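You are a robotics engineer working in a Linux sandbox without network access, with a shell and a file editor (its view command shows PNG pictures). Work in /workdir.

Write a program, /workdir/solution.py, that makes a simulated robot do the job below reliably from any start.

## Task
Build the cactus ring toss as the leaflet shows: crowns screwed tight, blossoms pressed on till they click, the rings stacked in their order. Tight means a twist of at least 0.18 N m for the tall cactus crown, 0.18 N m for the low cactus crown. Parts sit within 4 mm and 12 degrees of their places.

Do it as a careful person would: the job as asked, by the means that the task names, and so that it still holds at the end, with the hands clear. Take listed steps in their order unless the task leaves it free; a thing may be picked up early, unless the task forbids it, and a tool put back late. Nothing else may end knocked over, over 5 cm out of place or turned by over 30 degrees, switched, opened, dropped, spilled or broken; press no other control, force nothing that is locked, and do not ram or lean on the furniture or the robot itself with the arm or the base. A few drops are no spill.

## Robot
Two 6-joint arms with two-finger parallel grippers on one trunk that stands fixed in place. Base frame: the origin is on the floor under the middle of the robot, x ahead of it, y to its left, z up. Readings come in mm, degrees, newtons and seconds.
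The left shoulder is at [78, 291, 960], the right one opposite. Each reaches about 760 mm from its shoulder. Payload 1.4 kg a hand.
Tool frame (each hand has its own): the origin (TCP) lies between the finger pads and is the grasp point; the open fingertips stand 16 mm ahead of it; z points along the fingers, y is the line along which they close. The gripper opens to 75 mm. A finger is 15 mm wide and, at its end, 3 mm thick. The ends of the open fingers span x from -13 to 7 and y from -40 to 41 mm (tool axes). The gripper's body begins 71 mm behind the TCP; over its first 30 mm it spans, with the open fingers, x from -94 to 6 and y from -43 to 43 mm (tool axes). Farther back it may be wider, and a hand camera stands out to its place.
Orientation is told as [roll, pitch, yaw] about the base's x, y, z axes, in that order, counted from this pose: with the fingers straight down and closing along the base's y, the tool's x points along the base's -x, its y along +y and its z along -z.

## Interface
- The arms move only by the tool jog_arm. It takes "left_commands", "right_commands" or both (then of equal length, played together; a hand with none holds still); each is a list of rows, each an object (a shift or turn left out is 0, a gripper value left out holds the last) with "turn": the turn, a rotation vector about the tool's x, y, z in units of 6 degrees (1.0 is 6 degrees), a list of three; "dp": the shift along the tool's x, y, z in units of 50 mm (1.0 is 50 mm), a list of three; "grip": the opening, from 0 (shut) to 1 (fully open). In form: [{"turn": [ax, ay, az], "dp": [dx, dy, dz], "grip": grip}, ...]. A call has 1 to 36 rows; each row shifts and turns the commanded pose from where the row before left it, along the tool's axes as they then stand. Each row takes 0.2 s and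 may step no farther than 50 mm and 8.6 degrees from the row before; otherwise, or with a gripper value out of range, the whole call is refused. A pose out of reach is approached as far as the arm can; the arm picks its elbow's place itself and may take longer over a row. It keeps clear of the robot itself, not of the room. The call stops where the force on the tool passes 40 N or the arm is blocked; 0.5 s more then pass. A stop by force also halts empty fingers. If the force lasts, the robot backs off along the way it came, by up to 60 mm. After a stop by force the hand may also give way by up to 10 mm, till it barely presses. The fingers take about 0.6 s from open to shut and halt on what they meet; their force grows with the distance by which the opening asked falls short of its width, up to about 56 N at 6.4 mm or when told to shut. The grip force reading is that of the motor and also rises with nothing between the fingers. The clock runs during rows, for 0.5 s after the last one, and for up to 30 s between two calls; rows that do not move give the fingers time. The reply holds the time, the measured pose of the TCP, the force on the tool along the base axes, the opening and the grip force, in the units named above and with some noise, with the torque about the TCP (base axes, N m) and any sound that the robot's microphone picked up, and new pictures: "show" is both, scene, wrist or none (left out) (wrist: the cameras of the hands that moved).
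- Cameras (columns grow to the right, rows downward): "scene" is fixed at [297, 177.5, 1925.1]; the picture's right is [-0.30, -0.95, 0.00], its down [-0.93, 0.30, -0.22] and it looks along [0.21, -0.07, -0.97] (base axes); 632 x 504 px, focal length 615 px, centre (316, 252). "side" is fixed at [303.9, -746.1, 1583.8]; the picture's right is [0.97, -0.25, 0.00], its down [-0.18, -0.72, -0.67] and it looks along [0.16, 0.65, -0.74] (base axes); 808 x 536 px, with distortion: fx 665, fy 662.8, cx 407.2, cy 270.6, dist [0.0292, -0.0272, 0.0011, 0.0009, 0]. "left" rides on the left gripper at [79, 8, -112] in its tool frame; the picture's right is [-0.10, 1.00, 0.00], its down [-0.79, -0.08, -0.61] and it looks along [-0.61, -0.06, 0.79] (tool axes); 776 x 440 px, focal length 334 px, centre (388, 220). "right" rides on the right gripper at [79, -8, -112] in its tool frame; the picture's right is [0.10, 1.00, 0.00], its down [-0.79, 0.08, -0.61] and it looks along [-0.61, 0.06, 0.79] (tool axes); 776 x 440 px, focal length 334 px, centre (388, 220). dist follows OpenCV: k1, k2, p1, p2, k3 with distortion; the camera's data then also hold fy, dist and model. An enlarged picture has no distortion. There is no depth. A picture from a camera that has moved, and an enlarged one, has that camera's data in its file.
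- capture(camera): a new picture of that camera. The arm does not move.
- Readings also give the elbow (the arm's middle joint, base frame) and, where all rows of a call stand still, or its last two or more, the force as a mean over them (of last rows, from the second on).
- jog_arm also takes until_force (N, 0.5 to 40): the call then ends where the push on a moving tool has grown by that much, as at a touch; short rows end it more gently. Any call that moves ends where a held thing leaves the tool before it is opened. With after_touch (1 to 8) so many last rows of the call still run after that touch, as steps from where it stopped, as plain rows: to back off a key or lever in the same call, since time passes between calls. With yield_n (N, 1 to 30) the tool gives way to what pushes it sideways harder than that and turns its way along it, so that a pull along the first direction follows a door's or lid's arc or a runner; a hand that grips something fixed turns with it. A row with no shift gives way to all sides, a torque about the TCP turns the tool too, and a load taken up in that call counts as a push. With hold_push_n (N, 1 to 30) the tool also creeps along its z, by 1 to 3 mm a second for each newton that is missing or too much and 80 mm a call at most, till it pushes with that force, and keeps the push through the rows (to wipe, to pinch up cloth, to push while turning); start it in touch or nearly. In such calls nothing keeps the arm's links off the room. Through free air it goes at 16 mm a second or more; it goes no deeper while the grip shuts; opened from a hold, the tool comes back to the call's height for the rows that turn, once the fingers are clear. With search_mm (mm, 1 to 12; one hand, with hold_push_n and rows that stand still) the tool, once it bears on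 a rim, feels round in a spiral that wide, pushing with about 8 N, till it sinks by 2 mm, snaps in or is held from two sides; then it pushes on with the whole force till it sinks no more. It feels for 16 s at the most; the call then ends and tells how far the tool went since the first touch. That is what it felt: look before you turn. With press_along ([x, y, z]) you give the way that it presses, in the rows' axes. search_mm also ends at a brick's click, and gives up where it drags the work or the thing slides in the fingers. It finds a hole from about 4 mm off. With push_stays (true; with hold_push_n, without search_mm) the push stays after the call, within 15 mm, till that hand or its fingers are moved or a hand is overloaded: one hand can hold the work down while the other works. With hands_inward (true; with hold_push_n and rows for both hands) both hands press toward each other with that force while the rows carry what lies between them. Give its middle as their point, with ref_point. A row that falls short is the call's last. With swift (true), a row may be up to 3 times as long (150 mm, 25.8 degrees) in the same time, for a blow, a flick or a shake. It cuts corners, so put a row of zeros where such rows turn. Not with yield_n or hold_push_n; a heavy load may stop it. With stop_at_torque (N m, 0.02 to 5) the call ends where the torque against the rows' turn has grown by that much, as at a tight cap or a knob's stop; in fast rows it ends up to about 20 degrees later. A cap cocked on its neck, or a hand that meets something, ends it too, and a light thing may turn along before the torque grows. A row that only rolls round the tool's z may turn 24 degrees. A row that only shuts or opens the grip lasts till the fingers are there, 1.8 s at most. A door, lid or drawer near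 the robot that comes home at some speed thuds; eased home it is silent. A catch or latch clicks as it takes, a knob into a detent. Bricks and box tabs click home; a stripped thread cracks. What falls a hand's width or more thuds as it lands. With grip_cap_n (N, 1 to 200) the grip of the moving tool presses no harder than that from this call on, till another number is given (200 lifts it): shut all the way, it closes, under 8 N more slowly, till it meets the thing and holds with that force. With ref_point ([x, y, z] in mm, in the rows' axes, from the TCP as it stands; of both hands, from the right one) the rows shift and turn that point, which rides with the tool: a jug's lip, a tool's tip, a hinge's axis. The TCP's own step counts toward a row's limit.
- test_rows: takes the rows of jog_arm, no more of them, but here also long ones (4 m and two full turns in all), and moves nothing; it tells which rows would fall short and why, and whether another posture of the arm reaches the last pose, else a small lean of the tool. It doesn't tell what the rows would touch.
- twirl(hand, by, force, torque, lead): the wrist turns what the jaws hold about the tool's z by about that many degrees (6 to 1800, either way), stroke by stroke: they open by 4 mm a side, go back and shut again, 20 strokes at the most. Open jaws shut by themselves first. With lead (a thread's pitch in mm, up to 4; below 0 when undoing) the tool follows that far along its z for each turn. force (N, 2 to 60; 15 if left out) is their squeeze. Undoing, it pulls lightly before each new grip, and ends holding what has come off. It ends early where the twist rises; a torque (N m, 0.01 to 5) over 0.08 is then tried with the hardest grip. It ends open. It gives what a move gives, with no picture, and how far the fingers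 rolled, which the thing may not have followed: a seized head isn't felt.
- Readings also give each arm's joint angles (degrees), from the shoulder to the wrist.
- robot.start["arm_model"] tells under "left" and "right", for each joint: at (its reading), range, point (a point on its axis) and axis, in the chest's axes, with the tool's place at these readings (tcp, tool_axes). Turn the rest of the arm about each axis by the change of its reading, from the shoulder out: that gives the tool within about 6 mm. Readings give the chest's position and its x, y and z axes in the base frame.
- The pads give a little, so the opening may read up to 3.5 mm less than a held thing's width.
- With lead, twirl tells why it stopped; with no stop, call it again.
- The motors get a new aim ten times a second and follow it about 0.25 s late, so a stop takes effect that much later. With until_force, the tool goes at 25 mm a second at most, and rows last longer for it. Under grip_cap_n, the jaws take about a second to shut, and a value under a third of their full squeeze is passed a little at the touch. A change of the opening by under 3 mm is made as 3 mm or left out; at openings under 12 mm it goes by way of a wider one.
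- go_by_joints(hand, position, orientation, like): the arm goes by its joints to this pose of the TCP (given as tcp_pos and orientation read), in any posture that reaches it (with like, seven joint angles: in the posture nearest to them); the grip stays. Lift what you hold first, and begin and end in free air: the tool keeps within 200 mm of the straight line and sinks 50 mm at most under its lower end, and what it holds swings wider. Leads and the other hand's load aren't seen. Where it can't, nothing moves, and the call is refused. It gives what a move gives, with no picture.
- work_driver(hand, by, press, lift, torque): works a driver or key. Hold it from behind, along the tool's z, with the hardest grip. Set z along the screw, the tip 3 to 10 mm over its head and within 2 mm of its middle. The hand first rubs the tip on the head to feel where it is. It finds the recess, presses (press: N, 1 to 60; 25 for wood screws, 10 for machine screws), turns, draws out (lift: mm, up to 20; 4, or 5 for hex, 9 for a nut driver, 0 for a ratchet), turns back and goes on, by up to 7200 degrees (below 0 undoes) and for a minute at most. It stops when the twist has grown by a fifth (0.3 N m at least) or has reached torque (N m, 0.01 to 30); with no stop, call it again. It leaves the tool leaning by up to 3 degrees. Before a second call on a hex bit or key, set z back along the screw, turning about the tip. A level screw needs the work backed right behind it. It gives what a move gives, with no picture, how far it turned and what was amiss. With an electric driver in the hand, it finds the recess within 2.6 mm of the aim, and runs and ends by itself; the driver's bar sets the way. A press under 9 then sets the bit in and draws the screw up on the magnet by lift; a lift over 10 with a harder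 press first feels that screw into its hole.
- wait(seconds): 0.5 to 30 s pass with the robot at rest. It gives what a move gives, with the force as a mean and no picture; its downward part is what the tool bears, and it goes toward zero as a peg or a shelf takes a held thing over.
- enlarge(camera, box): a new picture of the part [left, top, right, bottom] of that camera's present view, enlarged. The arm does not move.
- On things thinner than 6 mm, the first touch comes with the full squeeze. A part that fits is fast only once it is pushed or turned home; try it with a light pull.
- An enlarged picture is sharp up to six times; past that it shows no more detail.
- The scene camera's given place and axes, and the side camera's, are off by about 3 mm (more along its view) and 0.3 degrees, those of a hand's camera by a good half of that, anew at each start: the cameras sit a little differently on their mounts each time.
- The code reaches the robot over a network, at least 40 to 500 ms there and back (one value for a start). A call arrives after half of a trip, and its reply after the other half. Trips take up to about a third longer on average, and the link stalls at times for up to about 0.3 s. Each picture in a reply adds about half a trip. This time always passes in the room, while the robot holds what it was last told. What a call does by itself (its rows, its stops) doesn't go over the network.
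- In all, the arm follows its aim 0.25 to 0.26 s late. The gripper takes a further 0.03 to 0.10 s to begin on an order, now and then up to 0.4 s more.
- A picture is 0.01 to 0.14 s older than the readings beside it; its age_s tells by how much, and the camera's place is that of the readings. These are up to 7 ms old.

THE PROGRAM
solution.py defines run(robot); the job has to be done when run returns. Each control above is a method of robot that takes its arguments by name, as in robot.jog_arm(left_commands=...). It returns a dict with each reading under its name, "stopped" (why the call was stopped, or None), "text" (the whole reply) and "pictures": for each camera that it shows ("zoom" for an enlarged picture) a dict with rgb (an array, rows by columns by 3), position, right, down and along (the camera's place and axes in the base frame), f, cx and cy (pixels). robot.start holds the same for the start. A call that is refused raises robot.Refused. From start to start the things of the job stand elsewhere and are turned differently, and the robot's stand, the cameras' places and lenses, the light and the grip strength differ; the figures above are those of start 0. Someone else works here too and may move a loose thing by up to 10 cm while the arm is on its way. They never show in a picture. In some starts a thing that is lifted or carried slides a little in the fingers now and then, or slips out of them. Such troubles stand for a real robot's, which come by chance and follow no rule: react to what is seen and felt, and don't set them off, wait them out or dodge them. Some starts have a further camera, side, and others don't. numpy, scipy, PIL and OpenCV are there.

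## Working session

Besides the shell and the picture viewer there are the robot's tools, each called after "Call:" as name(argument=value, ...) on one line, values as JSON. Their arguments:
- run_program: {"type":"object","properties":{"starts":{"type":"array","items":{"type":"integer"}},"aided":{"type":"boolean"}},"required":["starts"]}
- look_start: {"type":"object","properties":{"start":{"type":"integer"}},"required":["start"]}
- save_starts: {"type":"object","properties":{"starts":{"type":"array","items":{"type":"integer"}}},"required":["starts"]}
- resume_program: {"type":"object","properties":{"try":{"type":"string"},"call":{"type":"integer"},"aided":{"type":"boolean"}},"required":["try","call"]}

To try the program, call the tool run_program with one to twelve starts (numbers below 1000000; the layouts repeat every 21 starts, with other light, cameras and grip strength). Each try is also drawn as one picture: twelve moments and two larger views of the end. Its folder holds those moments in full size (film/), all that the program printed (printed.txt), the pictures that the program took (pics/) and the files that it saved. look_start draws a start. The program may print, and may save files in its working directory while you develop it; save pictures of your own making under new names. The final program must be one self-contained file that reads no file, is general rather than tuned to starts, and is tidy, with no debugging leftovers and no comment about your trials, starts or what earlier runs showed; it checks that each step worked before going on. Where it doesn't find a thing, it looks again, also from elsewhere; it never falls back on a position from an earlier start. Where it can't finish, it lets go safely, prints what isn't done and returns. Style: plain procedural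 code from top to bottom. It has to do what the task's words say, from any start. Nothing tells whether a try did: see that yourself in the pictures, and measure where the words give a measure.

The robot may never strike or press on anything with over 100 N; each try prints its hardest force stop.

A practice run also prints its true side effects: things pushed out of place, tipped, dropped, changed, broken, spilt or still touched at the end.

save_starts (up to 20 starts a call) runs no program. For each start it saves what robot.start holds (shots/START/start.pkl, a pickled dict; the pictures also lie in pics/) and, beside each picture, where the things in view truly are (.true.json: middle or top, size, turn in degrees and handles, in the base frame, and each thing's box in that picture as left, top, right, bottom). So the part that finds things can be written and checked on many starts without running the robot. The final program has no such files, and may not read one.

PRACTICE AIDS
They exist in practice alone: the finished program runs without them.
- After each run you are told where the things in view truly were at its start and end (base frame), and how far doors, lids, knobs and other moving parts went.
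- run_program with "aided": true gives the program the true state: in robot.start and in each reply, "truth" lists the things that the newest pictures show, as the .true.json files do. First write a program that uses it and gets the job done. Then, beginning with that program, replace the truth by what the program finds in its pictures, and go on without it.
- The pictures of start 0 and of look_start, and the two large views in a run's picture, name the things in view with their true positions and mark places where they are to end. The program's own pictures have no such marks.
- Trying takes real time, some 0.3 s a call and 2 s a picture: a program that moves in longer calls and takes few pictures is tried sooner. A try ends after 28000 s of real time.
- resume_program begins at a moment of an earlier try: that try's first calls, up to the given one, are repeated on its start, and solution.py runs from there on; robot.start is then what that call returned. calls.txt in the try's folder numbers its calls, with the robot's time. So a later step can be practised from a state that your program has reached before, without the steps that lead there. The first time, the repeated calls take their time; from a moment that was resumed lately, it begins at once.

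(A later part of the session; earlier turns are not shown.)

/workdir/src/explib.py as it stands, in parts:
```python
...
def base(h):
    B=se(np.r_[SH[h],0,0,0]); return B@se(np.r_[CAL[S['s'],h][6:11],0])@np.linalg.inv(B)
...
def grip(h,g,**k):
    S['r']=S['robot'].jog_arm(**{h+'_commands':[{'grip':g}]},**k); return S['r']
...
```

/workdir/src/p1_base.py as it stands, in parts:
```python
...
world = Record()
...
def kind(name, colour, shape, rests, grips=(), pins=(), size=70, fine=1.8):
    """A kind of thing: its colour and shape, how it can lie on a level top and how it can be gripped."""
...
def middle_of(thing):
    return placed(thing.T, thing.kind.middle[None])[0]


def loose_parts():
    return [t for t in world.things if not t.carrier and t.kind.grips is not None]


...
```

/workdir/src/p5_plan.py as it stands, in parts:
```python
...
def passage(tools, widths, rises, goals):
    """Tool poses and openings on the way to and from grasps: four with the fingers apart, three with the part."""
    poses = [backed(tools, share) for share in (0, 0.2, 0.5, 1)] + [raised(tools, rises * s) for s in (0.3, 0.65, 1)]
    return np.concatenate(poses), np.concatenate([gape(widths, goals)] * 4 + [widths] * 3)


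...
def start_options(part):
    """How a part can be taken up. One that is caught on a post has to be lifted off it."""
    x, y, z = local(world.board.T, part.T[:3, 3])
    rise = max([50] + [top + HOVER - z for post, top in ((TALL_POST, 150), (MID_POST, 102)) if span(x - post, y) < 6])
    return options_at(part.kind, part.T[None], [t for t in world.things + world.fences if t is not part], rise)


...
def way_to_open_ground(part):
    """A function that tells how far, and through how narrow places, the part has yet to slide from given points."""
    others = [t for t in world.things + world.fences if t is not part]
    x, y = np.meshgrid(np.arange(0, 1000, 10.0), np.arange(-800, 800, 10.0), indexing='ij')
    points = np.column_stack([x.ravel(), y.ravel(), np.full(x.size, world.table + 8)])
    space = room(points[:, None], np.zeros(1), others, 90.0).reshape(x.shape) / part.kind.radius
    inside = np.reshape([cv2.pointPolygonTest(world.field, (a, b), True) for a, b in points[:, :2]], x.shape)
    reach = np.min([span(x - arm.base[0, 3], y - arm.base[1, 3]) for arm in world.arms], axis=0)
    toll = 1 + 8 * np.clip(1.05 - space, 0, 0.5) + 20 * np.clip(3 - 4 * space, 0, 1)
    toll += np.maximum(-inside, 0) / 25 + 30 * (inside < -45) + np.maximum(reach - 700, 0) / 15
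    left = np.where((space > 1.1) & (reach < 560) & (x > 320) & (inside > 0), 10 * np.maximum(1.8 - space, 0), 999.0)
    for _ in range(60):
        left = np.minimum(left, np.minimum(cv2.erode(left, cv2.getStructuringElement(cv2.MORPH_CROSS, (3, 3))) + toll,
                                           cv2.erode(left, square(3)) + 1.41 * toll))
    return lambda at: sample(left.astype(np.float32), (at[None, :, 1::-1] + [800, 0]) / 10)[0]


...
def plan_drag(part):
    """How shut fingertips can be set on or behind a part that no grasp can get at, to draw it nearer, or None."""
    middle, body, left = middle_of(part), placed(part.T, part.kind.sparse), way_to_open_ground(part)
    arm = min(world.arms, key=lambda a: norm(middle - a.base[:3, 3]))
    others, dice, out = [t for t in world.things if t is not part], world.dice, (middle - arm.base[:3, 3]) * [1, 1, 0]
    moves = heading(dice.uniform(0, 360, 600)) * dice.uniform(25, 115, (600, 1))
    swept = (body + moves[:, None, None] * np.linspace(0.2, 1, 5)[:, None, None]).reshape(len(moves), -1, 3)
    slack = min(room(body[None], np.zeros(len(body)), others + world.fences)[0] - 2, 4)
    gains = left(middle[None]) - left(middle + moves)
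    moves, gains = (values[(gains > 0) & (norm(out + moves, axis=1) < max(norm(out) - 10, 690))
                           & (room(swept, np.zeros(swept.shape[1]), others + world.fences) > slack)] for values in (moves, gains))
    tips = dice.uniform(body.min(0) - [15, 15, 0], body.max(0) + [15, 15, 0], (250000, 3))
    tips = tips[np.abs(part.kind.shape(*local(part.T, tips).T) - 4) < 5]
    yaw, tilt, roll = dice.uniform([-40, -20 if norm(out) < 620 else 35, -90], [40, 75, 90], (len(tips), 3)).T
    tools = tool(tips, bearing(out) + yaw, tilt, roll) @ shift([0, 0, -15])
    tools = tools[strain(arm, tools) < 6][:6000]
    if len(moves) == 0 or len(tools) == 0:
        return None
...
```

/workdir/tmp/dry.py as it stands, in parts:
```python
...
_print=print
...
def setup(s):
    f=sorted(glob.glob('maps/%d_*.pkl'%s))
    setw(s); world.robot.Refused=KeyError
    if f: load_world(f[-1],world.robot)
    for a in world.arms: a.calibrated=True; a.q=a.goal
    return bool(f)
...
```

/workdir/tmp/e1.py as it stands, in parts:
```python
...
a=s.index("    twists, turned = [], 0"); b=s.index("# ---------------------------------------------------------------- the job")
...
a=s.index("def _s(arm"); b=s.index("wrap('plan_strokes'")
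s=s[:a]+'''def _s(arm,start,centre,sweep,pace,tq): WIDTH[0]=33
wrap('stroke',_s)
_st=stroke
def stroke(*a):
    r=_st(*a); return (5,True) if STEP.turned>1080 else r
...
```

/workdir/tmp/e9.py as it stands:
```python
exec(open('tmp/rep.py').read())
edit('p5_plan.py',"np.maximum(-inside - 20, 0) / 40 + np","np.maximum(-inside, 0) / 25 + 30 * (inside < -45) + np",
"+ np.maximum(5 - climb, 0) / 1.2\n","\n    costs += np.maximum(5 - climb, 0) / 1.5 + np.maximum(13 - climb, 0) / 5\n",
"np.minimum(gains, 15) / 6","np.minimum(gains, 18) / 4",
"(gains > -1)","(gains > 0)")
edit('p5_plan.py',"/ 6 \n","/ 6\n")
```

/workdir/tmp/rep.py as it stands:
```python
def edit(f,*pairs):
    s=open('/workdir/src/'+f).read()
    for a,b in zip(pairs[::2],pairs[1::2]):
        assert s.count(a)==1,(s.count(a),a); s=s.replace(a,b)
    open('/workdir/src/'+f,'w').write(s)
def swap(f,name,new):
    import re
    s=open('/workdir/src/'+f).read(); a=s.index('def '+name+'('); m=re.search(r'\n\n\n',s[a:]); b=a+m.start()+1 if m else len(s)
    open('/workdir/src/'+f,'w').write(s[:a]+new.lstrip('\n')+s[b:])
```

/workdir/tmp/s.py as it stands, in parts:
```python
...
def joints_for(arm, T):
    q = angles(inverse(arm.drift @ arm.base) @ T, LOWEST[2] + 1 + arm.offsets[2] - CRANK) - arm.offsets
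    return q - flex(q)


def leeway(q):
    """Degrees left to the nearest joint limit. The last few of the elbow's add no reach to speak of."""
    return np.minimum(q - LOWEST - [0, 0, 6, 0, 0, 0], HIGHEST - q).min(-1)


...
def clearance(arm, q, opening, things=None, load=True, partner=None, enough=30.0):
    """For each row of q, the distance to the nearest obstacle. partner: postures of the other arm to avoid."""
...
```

```bash
cd /workdir; cat src/p2_vision.py
```

```text
# ---------------------------------------------------------------- pictures

HUES = ((WOOD, 245, 300, 0.19), (GREEN, 185, 231, 0.45), (LIME, 231, 258, 0.5), (YELLOW, 258, 277, 0.56),
        (YELLOW, 258, 284, 0.85), (ORANGE, 292, 325, 0.55), (ORANGE, 284, 325, 0.85), (RED, 340, 375, 0.55),
        (PINK, 18, 55, 0.25), (BLUE, 115, 170, 0.45))


def square(size):
    return np.ones((size, size), np.uint8)


def sample(image, xy, how=cv2.INTER_LINEAR):
    xy = xy.astype(np.float32)
    return cv2.remap(image, xy[..., 0], xy[..., 1], how)


def filled(mask):
    contours = cv2.findContours(mask.astype(np.uint8), cv2.RETR_EXTERNAL, cv2.CHAIN_APPROX_SIMPLE)[0]
    return cv2.drawContours(np.zeros(mask.shape, np.uint8), contours, -1, 1, -1) > 0


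def colour_labels(rgb, camera):
    """Name each pixel's colour, judged against the table's own tint in this camera."""
    logs = np.log(cv2.GaussianBlur(rgb, (0, 0), 0.8).astype(np.float32) + 4)
    u, v, light = logs[..., 0] - logs[..., 1], logs[..., 2] - logs[..., 1], logs[..., 1]
    vivid = ((u < -0.4) & ((v < -0.15) | (v > 0.3)) | (u > 0.9)) & (light > 3.2)
    vivid = cv2.morphologyEx(vivid.astype(np.uint8), cv2.MORPH_OPEN, square(5))
    top = cv2.dilate(vivid, square(31)) > cv2.dilate(vivid, square(13))
    top &= (u > 0.06) & (u < 0.36) & (np.abs(v) < 0.18) & (light > 4)
    tints = world.tints.setdefault(camera, [])
    if top.sum() > 1500:
        tints.append([np.median(u[top]), np.median(v[top])])
    u0, v0 = np.median(tints, axis=0) if tints else (0.2, 0.0)
    u, v = u - u0, v - v0
    strength, hue = np.hypot(u, v), np.degrees(np.arctan2(v, u))
    labels = np.where((strength < 0.16) & (u > -0.105) & (light > 3.5), TABLE, OTHER).astype(np.uint8)
    table = (labels == TABLE).astype(np.float32)
    level = (cv2.blur(table * light, (61, 61)) + 0.05) / (cv2.blur(table, (61, 61)) + 0.01)
    labels[(u <= -0.105) & (u > -0.42) & (np.abs(v) < 0.2) & (light > level - 0.12)] = WHITE
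    for colour, low, high, least in HUES:
        labels[((hue - low) % 360 < high - low) & (strength > least) & (light > 2.6)] = colour
    if camera == 'scene':
        # From afar the yellow blossom is as pale as wood, but it is small and bright.
        count, patches, boxes, _ = cv2.connectedComponentsWithStats(np.isin(labels, (WOOD, YELLOW)).astype(np.uint8))
        bright = (np.abs(hue + 89) < 8) & (strength > 0.36) & (light > level - 0.15)
        small = (np.bincount(patches[bright], minlength=count) > 0.25 * boxes[:, 4]) & (boxes[:, 2:4].max(1) < 80)
        labels[small[patches]] = YELLOW
    labels[filled(labels == GREEN) & (labels == OTHER)] = GREEN
    for petals in (PINK, YELLOW):
        labels[filled(labels == petals)] = petals
    return labels


def camera_pose(picture):
    T = shift(picture['position'])
    T[:3, :3] = Rotation.from_matrix(np.column_stack([picture[k] for k in ('right', 'down', 'along')])).as_matrix()
    return T


def new_view(picture, camera, eye):
    labels = colour_labels(picture['rgb'], camera)
    return Record(camera=camera, eye=eye, rgb=picture['rgb'], labels=labels, outlines={}, f=picture['f'],
                  centre=np.array([picture['cx'], picture['cy']]) - 0.5)


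def pixels(view, points):
    p = local(view.eye.T, points)
    return np.clip(view.centre + view.f * p[..., :2] / np.maximum(p[..., 2:], 1), -9999, 9999)


def in_picture(view, point, border=0.0):
    return (np.abs(pixels(view, point[None])[0] / view.rgb.shape[1::-1] - 0.5) < 0.5 - border).all()


def rays(view, xy):
    return unit(np.column_stack([(xy - view.centre) / view.f, np.ones(len(xy))])) @ view.eye.T[:3, :3].T


def at_height(view, xy, z):
    origin, d = view.eye.T[:3, 3], rays(view, xy)
    return origin + d * (z - origin[2]) / np.minimum(d[:, 2:], -1e-3)


def seen_labels(view, points):
    """The colours seen at these points; OTHER where the picture doesn't tell."""
    xy = pixels(view, points).reshape(-1, points.shape[-2], 2)
    return sample(view.labels, xy, cv2.INTER_NEAREST).reshape(points.shape[:-1])


def paint(mask, view, centres, radii):
    depths = local(view.eye.T, centres)[:, 2]
    for xy, radius, depth in zip(pixels(view, centres), np.broadcast_to(radii, depths.shape), depths):
        if depth > 1.5 * radius:
            cv2.circle(mask, (int(xy[0]), int(xy[1])), int(radius * view.f / depth + 1), 1, -1)


def outline(view, colour):
    """Edge points of a colour to a fraction of a pixel, their outward normals and the colour outside."""
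    if colour not in view.outlines:
        mask = cv2.morphologyEx((view.labels == colour).astype(np.uint8), cv2.MORPH_OPEN, square(3))
        contours = [c[::2, 0] for c in cv2.findContours(mask, cv2.RETR_LIST, cv2.CHAIN_APPROX_NONE)[0] if len(c) > 14]
        xy = np.vstack(contours + [np.zeros((0, 2), int)])[:30000]
        xy = xy[((xy > 4) & (xy < np.array(mask.shape[::-1]) - 5)).all(1)]
        if len(xy) == 0:
            view.outlines[colour] = xy, xy, np.zeros(0, int)
            return view.outlines[colour]
        soft = cv2.GaussianBlur(mask.astype(np.float32), (0, 0), 1.6)
        x, y = xy.T
        normals = unit(np.column_stack([soft[y, x - 1] - soft[y, x + 1], soft[y - 1, x] - soft[y + 1, x]]))
        across = xy[:, None] + normals[:, None] * np.arange(-2.5, 3.6, 0.5)[:, None]
        tones = sample(view.rgb.astype(np.float32), across)
        tones -= 0.8 * tones.mean(2, keepdims=True)
        inner, outer = tones[:, :2].mean(1, keepdims=True), tones[:, -2:].mean(1, keepdims=True)
        share = ((tones - outer) * (inner - outer)).sum(2) / (((inner - outer) ** 2).sum(2) + 1e-6)
        edge = 0.5 * np.clip(share, 0, 1).sum(1) - 2.75
        beyond = sample(view.labels, across[:, -1:], cv2.INTER_NEAREST)[:, 0]
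        view.outlines[colour] = xy + normals * edge[:, None], normals, beyond
    return view.outlines[colour]


# ---------------------------------------------------------------- fitting models to outlines

def graze(thing, origin, directions):
    """By how much each ray misses the thing (below 0: cuts into it), and where it comes nearest."""
    what = thing.kind
    start, d = local(thing.T, origin), directions @ thing.T[:3, :3]
    along = d @ (what.middle - start)
    offsets = np.linspace(-what.radius, what.radius, 40 if what.colour == WOOD else 14)
    for _ in range(4):
        tried = along[:, None] + offsets
        distance = what.shape(*(start[i] + tried * d[:, i:i + 1] for i in range(3)))
        best = np.arange(len(d)), distance.argmin(1)
        along, offsets = tried[best], np.linspace(-1, 1, 7) * (offsets[1] - offsets[0])
    return distance[best], start + along[:, None] * d


def covered(view, things, directions, beyond, points):
    """Which of these outline points are where a part of another colour stands before them."""
    origin, hidden = view.eye.T[:3, 3], np.zeros(len(points), bool)
    for thing in (t for t in things if t.kind.colour != WOOD):
        index = np.flatnonzero(beyond == thing.kind.colour)
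        if len(index):
            miss, nearest = graze(thing, origin, directions[index])
            lead = ((points[index] - placed(thing.T, nearest)) * directions[index]).sum(1)
            hidden[index] |= (miss < 4) & (lead > 0)
    return hidden


def matches(view, things, gate):
    """For each thing, the outline points that lie nearer to it than to any other of its colour."""
    origin, found = view.eye.T[:3, 3], []
    for colour in {t.kind.colour for t in things}:
        xy, normals, beyond = outline(view, colour)
        d, least, tried = rays(view, xy), np.full(len(xy), np.inf), []
        keep = np.zeros(len(xy), bool)
        near = {}
        for thing in (t for t in things if t.kind.colour == colour):
            to = middle_of(thing) - origin
            near[thing] = np.flatnonzero((d @ to > 20) & (to @ to - (d @ to) ** 2 < (thing.kind.radius + gate) ** 2))
            keep[near[thing][::1 + len(near[thing]) // (400 if colour == WOOD else 110)]] = True
        for thing, index in near.items():
            index = index[keep[index]]
            if len(index) > 4:
                miss, points = graze(thing, origin, d[index])
                least[index] = np.minimum(least[index], miss)
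                tried.append((thing, index, miss, points))
        for thing, index, miss, points in tried:
            own = (miss <= least[index]) & (miss < gate)
            if thing.play is ON_POST or thing.play is MOUNTED:
                # The post cuts a notch into the outline of a part that sits on it.
                off_axis = unit(np.cross(d[index], thing.T[:3, 2])) @ (origin - thing.T[:3, 3])
                own &= (np.abs(off_axis) > 10) | (miss > -0.7) | (beyond[index] != WOOD)
            index, miss, points = index[own], miss[own], points[own]
            own = ~covered(view, things, d[index], beyond[index], placed(thing.T, points))
            index, miss, points = index[own], miss[own], points[own]
            if len(index) > 4:
                out = slope(thing.kind.shape, points) @ thing.T[:3, :3].T
                out = unit(out - d[index] * (out * d[index]).sum(1, keepdims=True))
                points = placed(thing.T, points)
                found.append(Record(thing=thing, miss=miss, points=points, out=out, beyond=beyond[index],
                                    facing=((out @ view.eye.T[:3, :2]) * normals[index]).sum(1) > 0.5,
                                    pixel=norm(points - origin, axis=1) / view.f))
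    return found


def fit(views, things, scales=(6, 4, 2.5, 1.5, 1, 0.6, 0.5), eyes=True, focus=None):
    """Move the things, and the cameras too, till the models agree with the outlines, above all near the focus."""
    nodes = list(things) + (list({id(v.eye): v.eye for v in views}.values()) if eyes else [])
    slots = {node: np.arange(6 * i, 6 * i + 6) for i, node in enumerate(nodes)}
    for scale in scales:
        ties = np.eye(6 * len(nodes))
        for thing in (t for t in things if t.carrier):
            thing.expected = thing.carrier.T @ thing.seat
            if thing.carrier in slots:
                lever = np.radians(np.cross(np.eye(3), thing.T[:3, 3] - thing.carrier.T[:3, 3])).T
                ties[np.ix_(slots[thing], slots[thing.carrier])] = -np.eye(6) - np.pad(lever, ((0, 3), (3, 0)))
        springs = ties.T * np.concatenate([node.play ** -2.0 for node in nodes])
        H, pull = springs @ ties, springs @ np.concatenate([gap(node.T, node.expected) for node in nodes])
        for view in views:
            for m in matches(view, things, 3 * scale + 3):
                # An edge against the dark may be that of a shadow, on the table or on the thing itself.
                shady = (m.beyond == OTHER) & ((m.points[:, 2] < world.table + 5) | (m.miss < -0.3 * m.pixel - 0.2))
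                weight = np.where(shady, 0.15, 1) * m.facing
                weight /= (1 + m.miss ** 2 / (scale ** 2 + m.pixel ** 2)) ** 2
                if focus is not None:
                    weight /= 1 + (norm(m.points - focus, axis=1) / 60) ** 2
                weight /= (0.04 + 0.25 * m.pixel ** 2 + 0.1 * scale ** 2) * (1 + weight.sum() / 25)
                movers = [(m.thing, -1)] + [(view.eye, 1)] * eyes
                J = np.hstack([sign * np.hstack([m.out, np.radians(np.cross(m.points - node.T[:3, 3], m.out))])
                               for node, sign in movers])
                if m.thing.kind.round:
                    J[:, 3:6] -= np.outer(J[:, 3:6] @ m.thing.T[:3, 2], m.thing.T[:3, 2])
                # The outline as a whole may come out a little fat or thin.
                swell, firmness = J.T @ weight, weight.sum() + 1 / (0.04 + 0.25 * m.pixel.mean() ** 2)
                slot = np.concatenate([slots[node] for node, _ in movers])
                H[np.ix_(slot, slot)] += J.T @ (J * weight[:, None]) - np.outer(swell, swell) / firmness
                pull[slot] += J.T @ (weight * m.miss) - swell * (weight @ m.miss) / firmness
        steps = -np.linalg.solve(H, pull)
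        for node, slot in slots.items():
            node.T, node.firmness = nudged(node.T, steps[slot]), H[np.ix_(slot, slot)]
    for thing in things:
        thing.expected = nudged(thing.expected, gap(thing.T, thing.expected) * (thing.play > 5))


def spill(view, thing, rivals):
    """The share of the thing's rim past which its colour goes on, with no rival to account for it."""
    origin, middle = view.eye.T[:3, 3], middle_of(thing)
    grid = np.linspace(-1, 1, 24) * (thing.kind.radius + 10)
    points = middle + np.column_stack(combinations(grid, grid)) @ np.linalg.svd((middle - origin)[None])[2][1:]
    d = unit(points - origin)
    miss = graze(thing, origin, d)[0] - 1.5 - 1.5 * norm(middle - origin) / view.f
    rim = (miss > 0) & (miss < thing.kind.radius / 5)
    d = d[rim & (seen_labels(view, points) == thing.kind.colour)]
    for rival in rivals:
        d = d[graze(rival, origin, d)[0] > 3] if len(d) else d
    return len(d) / (rim.sum() + 1)


def cover(view, thing):
    """The shares of the thing's place in the picture that show its colour, and that show bare ground."""
    labels = seen_labels(view, placed(thing.T, thing.kind.probes))
    own = labels == thing.kind.colour
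    return own.mean(), np.mean(~own & ((labels == TABLE) | (labels == WOOD)))


def sharpness(view, thing):
    return 1 / (0.5 + norm(middle_of(thing) - view.eye.T[:3, 3]) / view.f)


def best_views(views, thing):
    """The four views that show the thing best, each from another place."""
    ranked = sorted(views, key=lambda v: sum(cover(v, thing)) ** 3 * sharpness(v, thing))
    last = {v.eye: v for v in ranked}
    return [v for v in ranked[::-1] if last[v.eye] is v][:4]


def agreement(views, thing, glimpse=0.15):
    """How well the pictures bear the thing out (0 to 1), and how much of it they show (in whole views)."""
    colour = thing.kind.colour
    ground = (TABLE,) if colour == WOOD else (TABLE, WOOD)
    rivals = [t for t in world.things if t.kind.colour == colour and t is not thing]
    total = shown = weights = 0.0
    for view in views:
        own, bare = cover(view, thing)
        if own + bare < glimpse:
            continue
        close = 0.0
        for m in matches(view, rivals + [thing], 8):
            if m.thing is thing:
                hit = m.facing / (1 + (m.miss ** 2 / (1 + 2 * m.pixel ** 2)) ** 2)
                stray = np.isin(m.beyond, ground) | (colour == WOOD) & (m.beyond == OTHER) & (m.miss < -3)
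                close = hit.sum() / (np.maximum(hit, stray).sum() + 1)
        weight = (own + bare) ** 2 * sharpness(view, thing)
        if thing.kind.name.endswith('crown'):
            pin = placed(thing.T, np.array([[0, 0, thing.kind.height + 3]]))
            close *= 1 - 0.15 * (seen_labels(view, pin)[0] == TABLE)
        total += weight * close * own / (own + bare) * (1 - spill(view, thing, rivals))
        weights += weight
        shown += own + bare
    return total / (weights + 1e-9), shown


# ---------------------------------------------------------------- finding things

PART_COLOURS = (GREEN, LIME, YELLOW, ORANGE, RED, PINK, BLUE, WHITE)
ANY_WAY = shift(np.zeros((500, 3)))
ANY_WAY[:, :3, :3] = Rotation.random(500, 1).as_matrix()


def ground_under(point):
    for thing in world.things:
        if thing.kind.colour == WOOD and thing.kind.shape(*local(thing.T, point)[:2], 6.0) < 0:
            return world.table + (BOARD_TOP if thing is world.board else RACK_TOP)
    return world.table


def explained(view, colour):
    mask = np.zeros(view.labels.shape, np.uint8)
    for thing in world.things:
        if thing.kind.colour == colour:
            paint(mask, view, placed(thing.T, thing.kind.skin[::7]), 4 + thing.kind.radius / 25)
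    return mask


def guesses(view, seed, what, poses, count):
    """Slide the kind's silhouette over the picture near the seed, in each pose; the best fits first."""
    cells, cell = 80, max(2.4, what.radius / 22)
    origin = view.eye.T[:3, 3]
    axes = np.linalg.svd((seed - origin)[None])[2][1:]
    window = seed + (np.moveaxis(np.indices((cells, cells)), 0, -1) - cells // 2) * cell @ axes
    labels = seen_labels(view, window)
    own = labels == what.colour
    fresh = own & (sample(explained(view, what.colour), pixels(view, window), cv2.INTER_NEAREST) == 0)
    bare = ~own & ((labels == TABLE) | (labels == WOOD))
    spectra = np.fft.rfft2(np.array([fresh + 0.3 * (own & ~fresh) - 1.0 * bare, fresh], np.float32))
    slide = np.fft.fftfreq(cells, 1 / cells)
    allowed = np.hypot(*np.meshgrid(slide, slide)) * cell < min(what.radius + 5, 130)
    found = []
    for T in poses:
        points = (what.skin - what.middle) @ T[:3, :3].T
        body = np.zeros((cells, cells), np.uint8)
        body[tuple(np.round(points @ axes.T / cell).astype(int).T + cells // 2)] = 1
        rim = cv2.dilate(body, square(5)) - body
        both = np.fft.rfft2(np.array([body, rim], np.float32)).conj()
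        scores = np.fft.irfft2(spectra[0] * both[0] - spectra[1] * both[1]) * allowed / body.sum()
        i, j = np.unravel_index(scores.argmax(), scores.shape)
        towards = seed + np.array([slide[i], slide[j]]) * cell @ axes - origin
        z = (world.table if what.colour == WOOD else ground_under(origin + towards)) - points[:, 2].min()
        middle = origin + towards * (z - origin[2]) / min(towards[2], -1)
        found.append((scores[i, j], shift(middle - placed(T, what.middle[None])[0]) @ T))
    best = []
    for score, T in sorted(found, key=lambda f: -f[0]):
        if len(best) < count and all(norm(gap(T, U)[3:]) > 25 for _, U in best):
            best.append((score, T))
    return best


def merit(thing):
    """A small model can hide inside a big thing's outline, so size counts too."""
    return thing.score + thing.kind.radius / 300


def identify(views, view, seed, kinds):
    """The thing of these kinds that best explains the blob at the seed, judged in all the views."""
    def tried(what, T, play):
        thing = new_thing(what, T, play)
        fit(views, [thing], (4, 2.5, 1.5, 1, 0.6), eyes=False)
        thing.score, thing.shown = agreement(views, thing)
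        thing.score -= 0.04 * (play is LEANING)
        return thing

    starts = []
    for what in kinds:
        for rest in what.rests:
            level = rest[2, 2] ** 2 > 0.999 and what.name not in ('board', 'rack', 'cactus arm')
            poses = turn(Z, np.arange(0, 360, 360 if level else 10)) @ rest
            starts += [(score + what.radius / 300, what, T) for score, T in guesses(view, seed, what, poses, 4)]
    starts.sort(key=lambda s: -s[0])
    starts = [s for s in starts[:12] if s[0] > max(0.15, starts[0][0] - 0.25)]
    if not starts:
        return None
    views = best_views(views, new_thing(*starts[0][1:], RESTING))
    found = [tried(what, T, LEVEL if what.colour == WOOD else RESTING) for _, what, T in starts]
    best, limb = max(found, key=merit), KINDS['cactus arm']
    if best.score < 0.88 and best.kind.colour != WOOD:
        found += [tried(t.kind, t.T, LEANING) for t in sorted(found, key=merit)[-3:]]
        if limb in kinds and max(t.score for t in found) < 0.85:
            found += [tried(limb, T, LEANING) for _, T in guesses(view, seed, limb, ANY_WAY, 12)]
    return max(found, key=merit)


def on_table(point):
    """Whether a part could be there: before the robot, within reason, and not on the leaflet."""
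    inside = 120 < point[0] < 950 and abs(point[1]) < 750
    return inside and all(fence.kind.solid(*local(fence.T, point)) > 0 for fence in world.fences)


def blobs(view, colour):
    """Points on the table where the view shows this colour and the map has nothing to account for it."""
    mask = ((view.labels == colour) & (explained(view, colour) == 0)).astype(np.uint8)
    mask = cv2.morphologyEx(mask, cv2.MORPH_CLOSE, square(3))
    depth = cv2.distanceTransform(mask, cv2.DIST_L2, 3)
    least, most = (14, 80) if colour == WOOD else (6, 32) if colour in (GREEN, LIME) else (2.5, 17)
    _, patches, boxes, _ = cv2.connectedComponentsWithStats(mask)
    seeds = []
    for _ in range(60):
        _, width, _, xy = cv2.minMaxLoc(depth)
        if width < 1.3 or len(seeds) > 11:
            break
        point = at_height(view, np.array([xy], float), world.table + 12)[0]
        scale = view.f / norm(point - view.eye.T[:3, 3])
        patch = patches[xy[1], xy[0]]
        if colour == WHITE and not 30 < boxes[patch, 2:4].max() / scale < 130:
            depth[patches == patch] = 0
            continue
        cv2.circle(depth, xy, int(max(2 * width, (100 if colour == WOOD else 30) * scale, 8)), 0, -1)
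        around = point + heading(np.arange(0, 360, 10)) * (110 if colour == WOOD else 50)
        whole = colour == WOOD or view is world.overview or np.mean([in_picture(view, p) for p in around]) > 0.85
        if least < width / scale < most and scale > 0.35 and whole and on_table(point):
            if np.mean(seen_labels(view, around) == TABLE) > 0.2 or ground_under(point) > world.table:
                seeds.append(point)
    return seeds


def lacking(colour, sure):
    """The kinds of this colour of which the map holds too few for sure."""
    found = [t.kind for t in world.things if t.score > sure or t.carrier]
    return [k for k in KINDS.values() if k.colour == colour and found.count(k) < NUMBERS.get(k.name, 1)]


def discover(views, colours=PART_COLOURS):
    """Add to the map what the views show and it lacks."""
    for colour in colours:
        for view in views:
            for seed in blobs(view, colour):
                kinds = lacking(colour, 0.9 if colour == GREEN else 0.7)
                near = [t for t in world.things if t.kind.colour == colour]
                if kinds and all(graze(t, view.eye.T[:3, 3], rays(view, pixels(view, seed[None])))[0] > 2 for t in near):
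                    thing = identify(views, view, seed, kinds)
                    if thing and thing.score > (0.4 if colour == GREEN else 0.55) and thing.shown > 0.45:
                        admit(thing)


def admit(thing):
    """Put a thing on the map, unless a better one fills its room or is the only one of its kind."""
    def clash(other):
        same = other.kind is thing.kind and thing.kind.colour != GREEN
        return same or np.mean(other.kind.shape(*local(other.T, placed(thing.T, thing.kind.probes)).T) < -2) > 0.15

    rivals = [t for t in world.things if clash(t)]
    if all(not t.carrier and merit(t) < merit(thing) for t in rivals):
        world.things = [t for t in world.things if t not in rivals] + [thing]
        if thing.kind.name == 'board':
            world.board = thing
```

```bash
cd /workdir; cat > tmp/e.py <<'EOF'
exec(open('tmp/rep.py').read())
edit('p5_plan.py','30 * (inside < -45)','30 * (inside < -75)','(gains > 0)','(gains > -1)')
EOF
python tmp/e.py; (timeout 280 python tmp/d9.py 0 1 4 5 6 8 11 12 14 15); cp tmp/a.png tmp/b.png; timeout 100 python tmp/top.py 0 1 4 5 6 8 11 12 14 15 16 17
```

```text
0 cactus arm [797.5 344.6 732.7] 737 y-9 t61 s4 cost -1.9 climb 5.6 tip z 29 move [-51.5  93.3] 4.3s
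0 cactus arm [746.  437.9 732.7] 698 y25 t52 s11 cost -3.5 climb 4.5 tip z 22 move [-98.  -18.7] 5.0s
0 cactus arm [802.9 461.4 732.7] 758 y-6 t62 s39 cost 2.7 climb 2.9 tip z 29 move [-89.3  52.3] 5.0s
0 cactus arm [713.6 513.7 732.7] 686 y21 t47 s12 cost -2.7 climb 7.9 tip z 17 move [-100.   -15.4] 4.7s
0 cactus arm [613.6 498.3 732.7] 586 y7 t29 s9 cost -4.6 climb 9.6 tip z 14 move [-85.2 -31.9] 3.8s
1 cactus arm [712.2 285.3 735.1] 646 y27 t41 s-13 cost -3.5 climb 15.8 tip z 11 move [19.8 92.5] 4.4s
1 cactus arm [732.1 377.8 735.1] 671 y0 t44 s1 cost -3.5 climb 10.6 tip z 12 move [-58.5  95. ] 4.7s
1 cactus arm [673.6 472.7 735.1] 633 y-20 t42 s-6 cost -5.2 climb 11.3 tip z 15 move [-84.3  -1.9] 4.4s
4 red ring [ 750.  -228.9  724.1] 695 y-5 t54 s-11 cost -1.9 climb 5.4 tip z 9 move [-106.7  -17.1] 2.6s
4 cactus arm [791.9 301.9 733. ] 736 y-6 t56 s19 cost -0.9 climb 6.8 tip z 24 move [-20.5  88.2] 3.4s
4 cactus arm [771.3 390.1 733. ] 722 y-13 t54 s19 cost -1.6 climb 6.5 tip z 29 move [-92.2 -62.4] 3.1s
4 cactus arm [679.1 327.7 733. ] 624 y8 t42 s10 cost -4.7 climb 7.9 tip z 23 move [-90.4 -57.5] 2.8s
5 cactus arm [769.  124.4 740. ] 738 y-1 t56 s-39 cost 0.7 climb 5.1 tip z 29 move [-3.1 78.3] 4.4s
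5 cactus arm [765.9 202.7 740. ] 721 y-32 t63 s15 cost -1.8 climb 5.0 tip z 31 move [-37.8 104.4] 4.5s
5 cactus arm [728.1 307.1 740. ] 677 y1 t44 s-16 cost -4.6 climb 6.7 tip z 20 move [-107.5   30.5] 4.2s
6 cactus arm [788.3 410.2 733.4] 742 y1 t64 s28 cost -0.1 climb 4.4 tip z 28 move [-94.1  38.3] 4.4s
6 cactus arm [694.2 448.5 733.4] 657 y-24 t52 s15 cost -4.3 climb 6.9 tip z 19 move [-95.6  32.9] 4.2s
8 blue ring [ 738.2 -513.4  724. ] 700 y18 t51 s-20 cost -0.7 climb 4.7 tip z 10 move [-69.7  34.5] 2.6s
11 cactus arm [789.9 289.8 733.8] 730 y-14 t58 s5 cost 0.9 climb 1.5 tip z 23 move [-88.6  41.2] 5.0s
12 cactus arm [735.1 359.3 733.9] 686 y-25 t51 s11 cost -0.3 climb 19.5 tip z 9 move [ -5.8 -43.2] 3.7s
12 cactus arm [729.3 316.2 733.9] 677 y2 t46 s20 cost -0.3 climb 12.2 tip z 19 move [ -6.8 -43.7] 3.1s
12 cactus arm [722.5 272.5 733.9] 671 y17 t53 s5 cost 1.3 climb 5.0 tip z 28 move [-39.2 -15.3] 1.9s
12 cactus arm [683.4 257.2 733.9] 632 y1 t36 s-8 cost -0.7 climb 4.8 tip z 19 move [-63.5 -16. ] 2.0s
12 cactus arm [619.9 241.2 733.9] 570 y12 t44 s2 cost 0.1 climb 6.7 tip z 19 move [-24.7  10.6] 2.0s
14 cactus arm [221.3 130.4 731.2] 223 y162 t15 s-15 cost 0.7 climb 3.6 tip z 19 move [ 82.4 -28.7] 3.5s
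15 long trunk [ 753.1 -307.   742.6] 696 y15 t59 s6 cost 0.6 climb 3.1 tip z 41 move [-86.   -4.5] 3.4s
```

View /workdir/tmp/a.png

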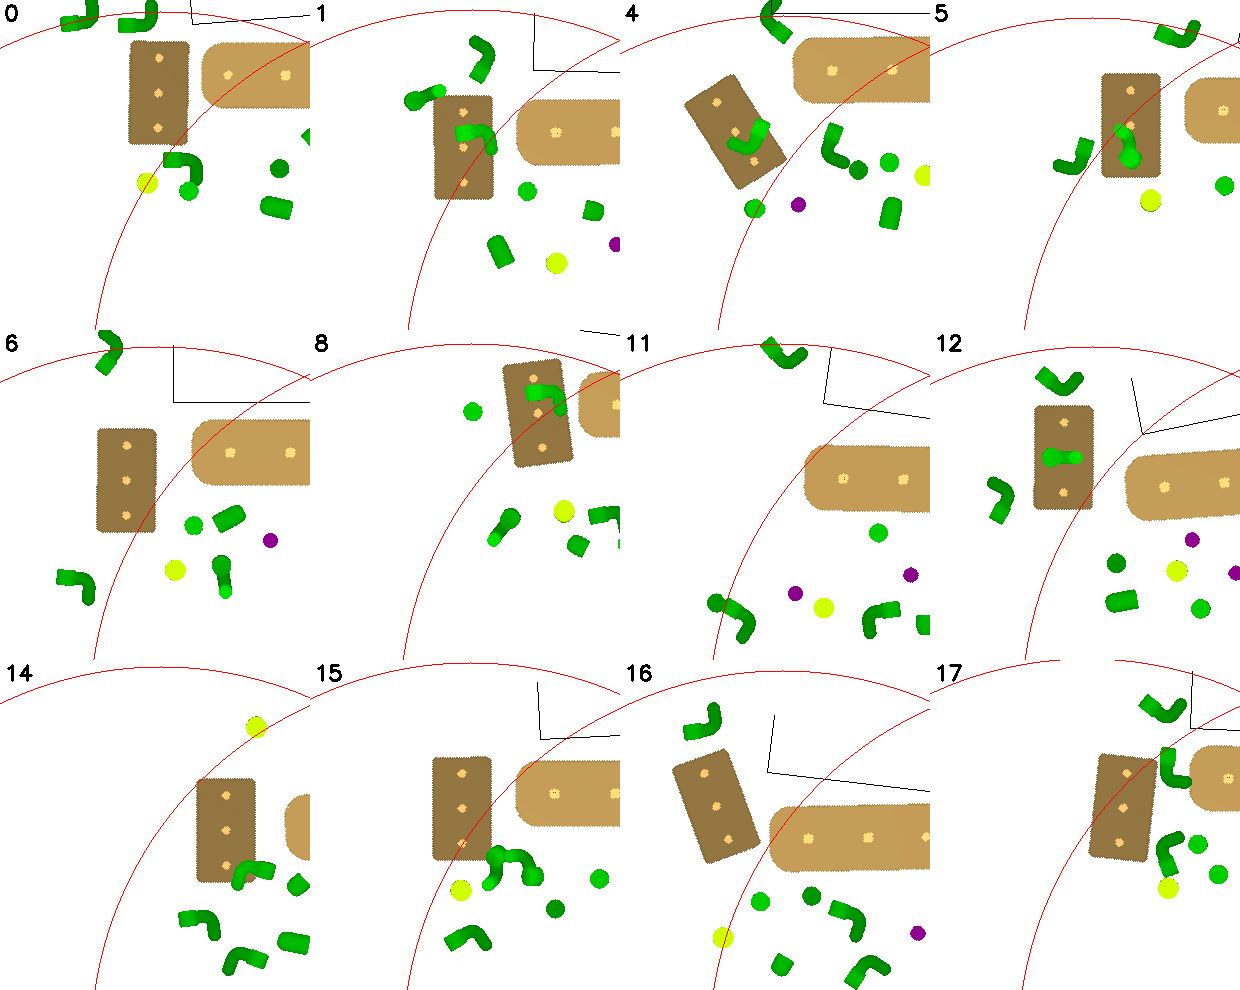

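View /workdir/tmp/b.png

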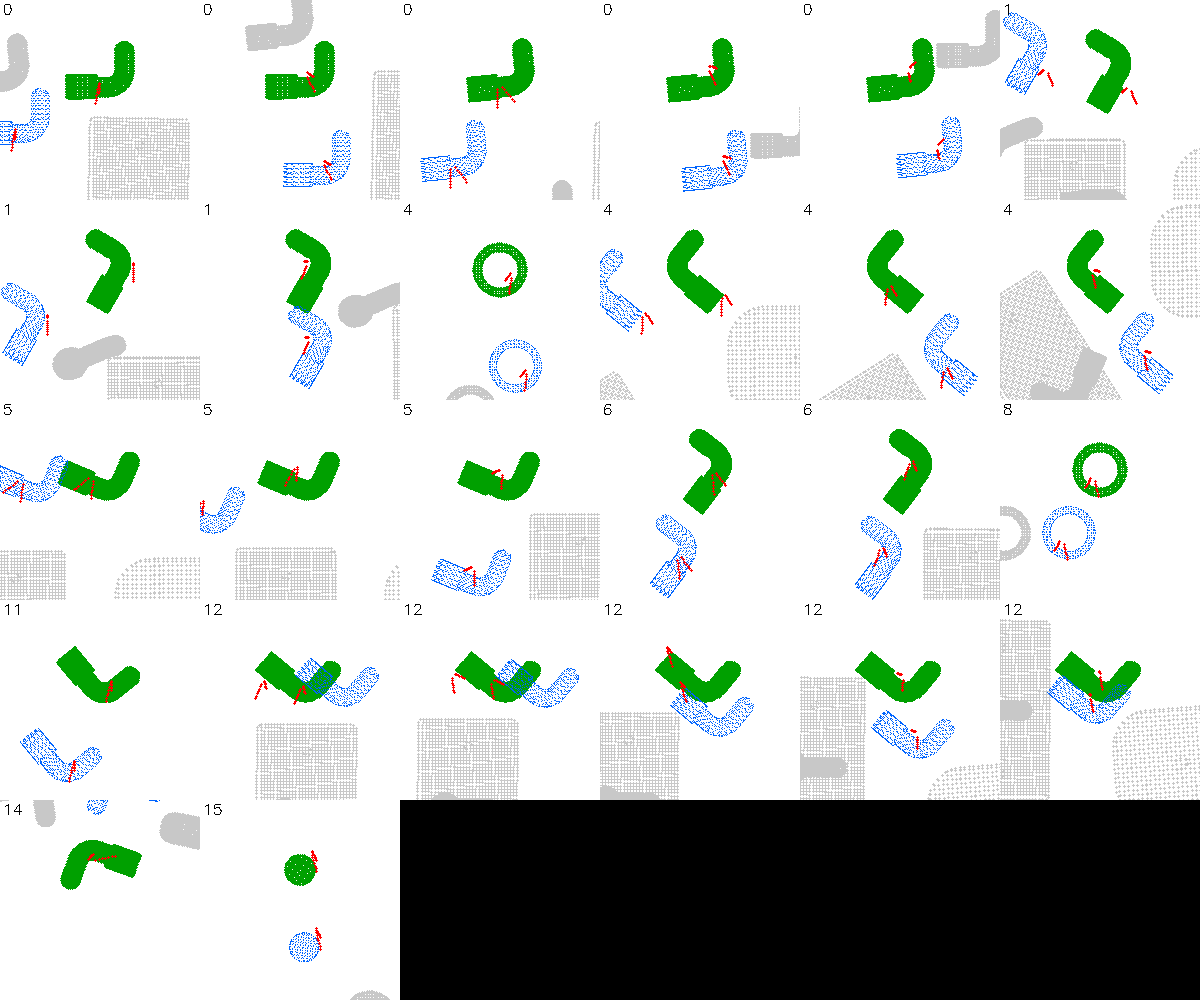

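```bash
cd /workdir; cat > tmp/e.py <<'EOF'
exec(open('tmp/rep.py').read())
edit('p5_plan.py','30 * (inside < -75)','30 * (inside < -45)',
"inside = np.reshape([cv2.pointPolygonTest(world.field, (a, b), True) for a, b in points[:, :2]], x.shape)",
"inside = np.minimum(points[:, :2] - world.field.min(0), world.field.max(0) - points[:, :2]).min(1).reshape(x.shape)")
EOF
python tmp/e.py; (timeout 280 python tmp/d9.py 1 12 16 17 ) & 
cat > tmp/d12.py <<'EOF'
exec(open('tmp/d5.py').read().split("if __name__=='__main__':\n  for s in (")[0])
setup(14)
p=min(loose_parts(),key=lambda t:middle_of(t)[0]); K=p.kind
_print(p.kind.name,middle_of(p),p.T, [a.base[:3,3] for a in world.arms])
so=start_options(p); _print(len(so.cost),np.bincount(so.hand))
for h,arm in enumerate(world.arms):
    m=np.flatnonzero(so.hand==h)
    if not len(m): continue
    tools=p.T@K.grips[so.grip[m]]
    poses,op=passage(tools,K.widths[so.grip[m]],50,False); q=joints_for(arm,poses)
    cl=clearance(arm,q,op,[t for t in world.things if t is not p],load=False,enough=10.).reshape(7,-1); lw=leeway(q).reshape(7,-1)
    for i in np.argsort(-np.minimum(cl.min(0),lw.min(0)+2))[:12]: _print(arm.name,tyt(tools[i]),tools[i][:3,3],K.widths[so.grip[m][i]],'%.1f'%so.cost[m][i],cl[:,i],lw[:,i].round(0))
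EOF
timeout 200 python tmp/d12.py; wait
```

```text
cactus arm [221.3 130.4 731.2] [[  0.3  -0.   -0.9 243.4]
 [  0.9  -0.1   0.3 100.4]
 [ -0.1  -1.   -0.  733.8]
 [  0.    0.    0.    1. ]] [array([ 72.6, 296.6, 953.5]), array([  60.9, -306. ,  955.3])]
187 [ 77 110]
left y-109 t25 s-0 [231.5 104.7 741.9] 26.0 3.4 [-4.  -2.4 -1.7 -6.2 -2.4 -1.2 -3. ] [24. 24. 25. 27. 24. 24. 24.]
left y-109 t25 s-0 [230.6 102.1 737.7] 26.0 3.6 [-5.  -3.9  0.7 -7.2 -4.4 -1.6 -4. ] [23. 24. 25. 26. 23. 23. 23.]
left y-108 t19 s-0 [231.2 103.9 742.4] 26.0 3.4 [-9.3 -8.2 -6.4 -9.3 -8.3 -3.7 -5.1] [20. 20. 21. 23. 20. 20. 20.]
left y-108 t19 s-0 [230.5 101.7 737.9] 26.0 3.4 [-10.1  -9.2  -3.  -10.2  -9.8  -4.6  -6. ] [19. 20. 21. 22. 19. 19. 19.]
left y-108 t13 s-0 [230.9 103.1 742.8] 26.0 3.5 [-14.4 -13.7 -10.5 -12.6 -14.1  -6.4  -7.4] [16. 16. 17. 18. 16. 16. 16.]
left y-108 t13 s-0 [230.3 101.4 738.1] 26.0 3.5 [-15.1 -14.4  -7.4 -13.3 -14.8  -7.7  -8.1] [15. 16. 16. 17. 15. 15. 15.]
left y-106 t7 s-0 [230.6 102.3 743.1] 26.0 3.6 [-19.4 -18.9 -13.3 -16.  -19.1 -10.8  -9.7] [12. 12. 12. 13. 12. 12. 12.]
left y-106 t7 s-0 [230.2 101.  738.2] 26.0 3.6 [-19.9 -19.4 -15.3 -16.5 -19.6 -15.4 -10.3] [11. 12. 12. 12. 11. 11. 12.]
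left y-76 t1 s-0 [230.3 101.4 743.3] 26.0 3.9 [-24.1 -23.9 -19.  -19.5 -23.8 -19.  -12.2] [8. 8. 8. 8. 8. 8. 8.]
left y-76 t1 s-0 [230.  100.6 738.3] 26.0 3.9 [-24.5 -24.2 -23.8 -19.8 -24.2 -23.8 -12.5] [7. 7. 7. 8. 7. 7. 8.]
left y-109 t49 s0 [231.8 105.5 741.3] 26.0 3.6 [-21.2 -25.1 -22.5 -10.3 -19.  -18.6 -11. ] [23. 23. 24. 26. 23. 23. 24.]
left y-109 t49 s0 [230.7 102.5 737.4] 26.0 3.6 [-17.8 -26.3 -23.7 -11.5 -20.2 -19.8 -14.8] [22. 23. 24. 26. 23. 23. 24.]
right y-106 t7 s-0 [230.6 102.3 743.1] 26.0 2.8 [ 7.9  5.6 -4.  -3.8  4.6  2.7  2.6] [18. 16. 12.  6. 16. 13. 10.]
right y-106 t7 s-0 [230.2 101.  738.2] 26.0 2.8 [ 7.4  7.7 -2.1 -4.3  6.4  2.6  2.1] [19. 17. 14.  7. 17. 14. 12.]
right y-76 t1 s-0 [230.3 101.4 743.3] 26.0 2.7 [ 3.1  2.2 -7.2 -7.2  1.4  0.1  0.1] [31. 29. 26. 21. 29. 26. 24.]
right y-76 t1 s-0 [230.  100.6 738.3] 26.0 2.7 [ 2.8  3.  -5.  -7.6  3.1 -0.1 -0.2] [32. 30. 27. 22. 30. 27. 25.]
right y65 t5 s-0 [230.  100.5 743.4] 26.0 2.6 [ -1.3  -1.3 -10.2 -10.8  -1.4  -2.7  -2.4] [43. 41. 38. 33. 41. 38. 35.]
right y65 t5 s-0 [229.9 100.2 738.4] 26.0 2.6 [ -1.4  -1.4  -7.1 -10.9  -1.2  -2.8  -2.5] [44. 42. 39. 34. 42. 39. 36.]
right y68 t11 s-0 [229.8  99.8 738.4] 26.0 2.6 [ -5.3  -5.6  -8.  -14.2  -5.1  -5.6  -5.3] [55. 53. 50. 45. 53. 50. 47.]
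right y68 t11 s-0 [229.6  99.6 743.4] 26.0 2.6 [ -5.4  -5.6 -12.3 -14.3  -5.1  -5.6  -5.3] [54. 52. 49. 44. 52. 49. 46.]
right y169 t36 s7 [223.6 159.5 738.2] 20.0 4.2 [-16.9 -16.  -10.5  -1.4 -16.7 -16.4 -16.1] [ 7.  4. -2. -8.  5.  1. -2.]
right y69 t17 s-0 [229.6  99.4 738.3] 26.0 2.6 [ -3.7  -9.3 -10.  -17.5  -8.7  -8.4  -8.1] [66. 64. 61. 56. 63. 60. 57.]
right y69 t17 s-0 [229.3  98.7 743.3] 26.0 2.6 [ -6.9  -9.6 -12.2 -17.8  -8.9  -8.6  -8.3] [65. 63. 60. 55. 63. 60. 57.]
right y69 t23 s-0 [229.5  99.  738.2] 26.0 2.6 [  3.9  -6.4 -13.6 -20.8  -7.6 -11.5 -11.2] [70. 70. 69. 67. 70. 71. 68.]
1 cactus arm [712.2 285.3 735.1] 646 y27 t41 s-13 cost -1.1 climb 15.8 tip z 11 move [19.8 92.5] 4.7s
1 cactus arm [732.1 377.8 735.1] 671 y-5 t47 s-6 cost -1.7 climb 4.6 tip z 30 move [-66.4  92.6] 4.9s
1 cactus arm [665.7 470.4 735.1] 625 y-11 t40 s13 cost -5.1 climb 14.2 tip z 5 move [-52.6  -4.2] 3.2s
12 cactus arm [735.1 359.3 733.9] 686 y-22 t47 s21 cost 0.0 climb 5.5 tip z 21 move [-24.7 102.4] 5.5s
12 cactus arm [710.4 461.7 733.9] 679 y-10 t51 s15 cost -2.3 climb 5.8 tip z 20 move [-84.6  31.8] 5.4s
16 cactus arm [707.9 456.2 738.1] 663 y-3 t53 s-12 cost -1.6 climb 5.4 tip z 31 move [-56.6  77.5] 4.2s
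17 cactus arm [740.8 152.4 738.9] 669 y2 t43 s2 cost -2.5 climb 7.9 tip z 20 move [-16.8  99.6] 4.8s
```

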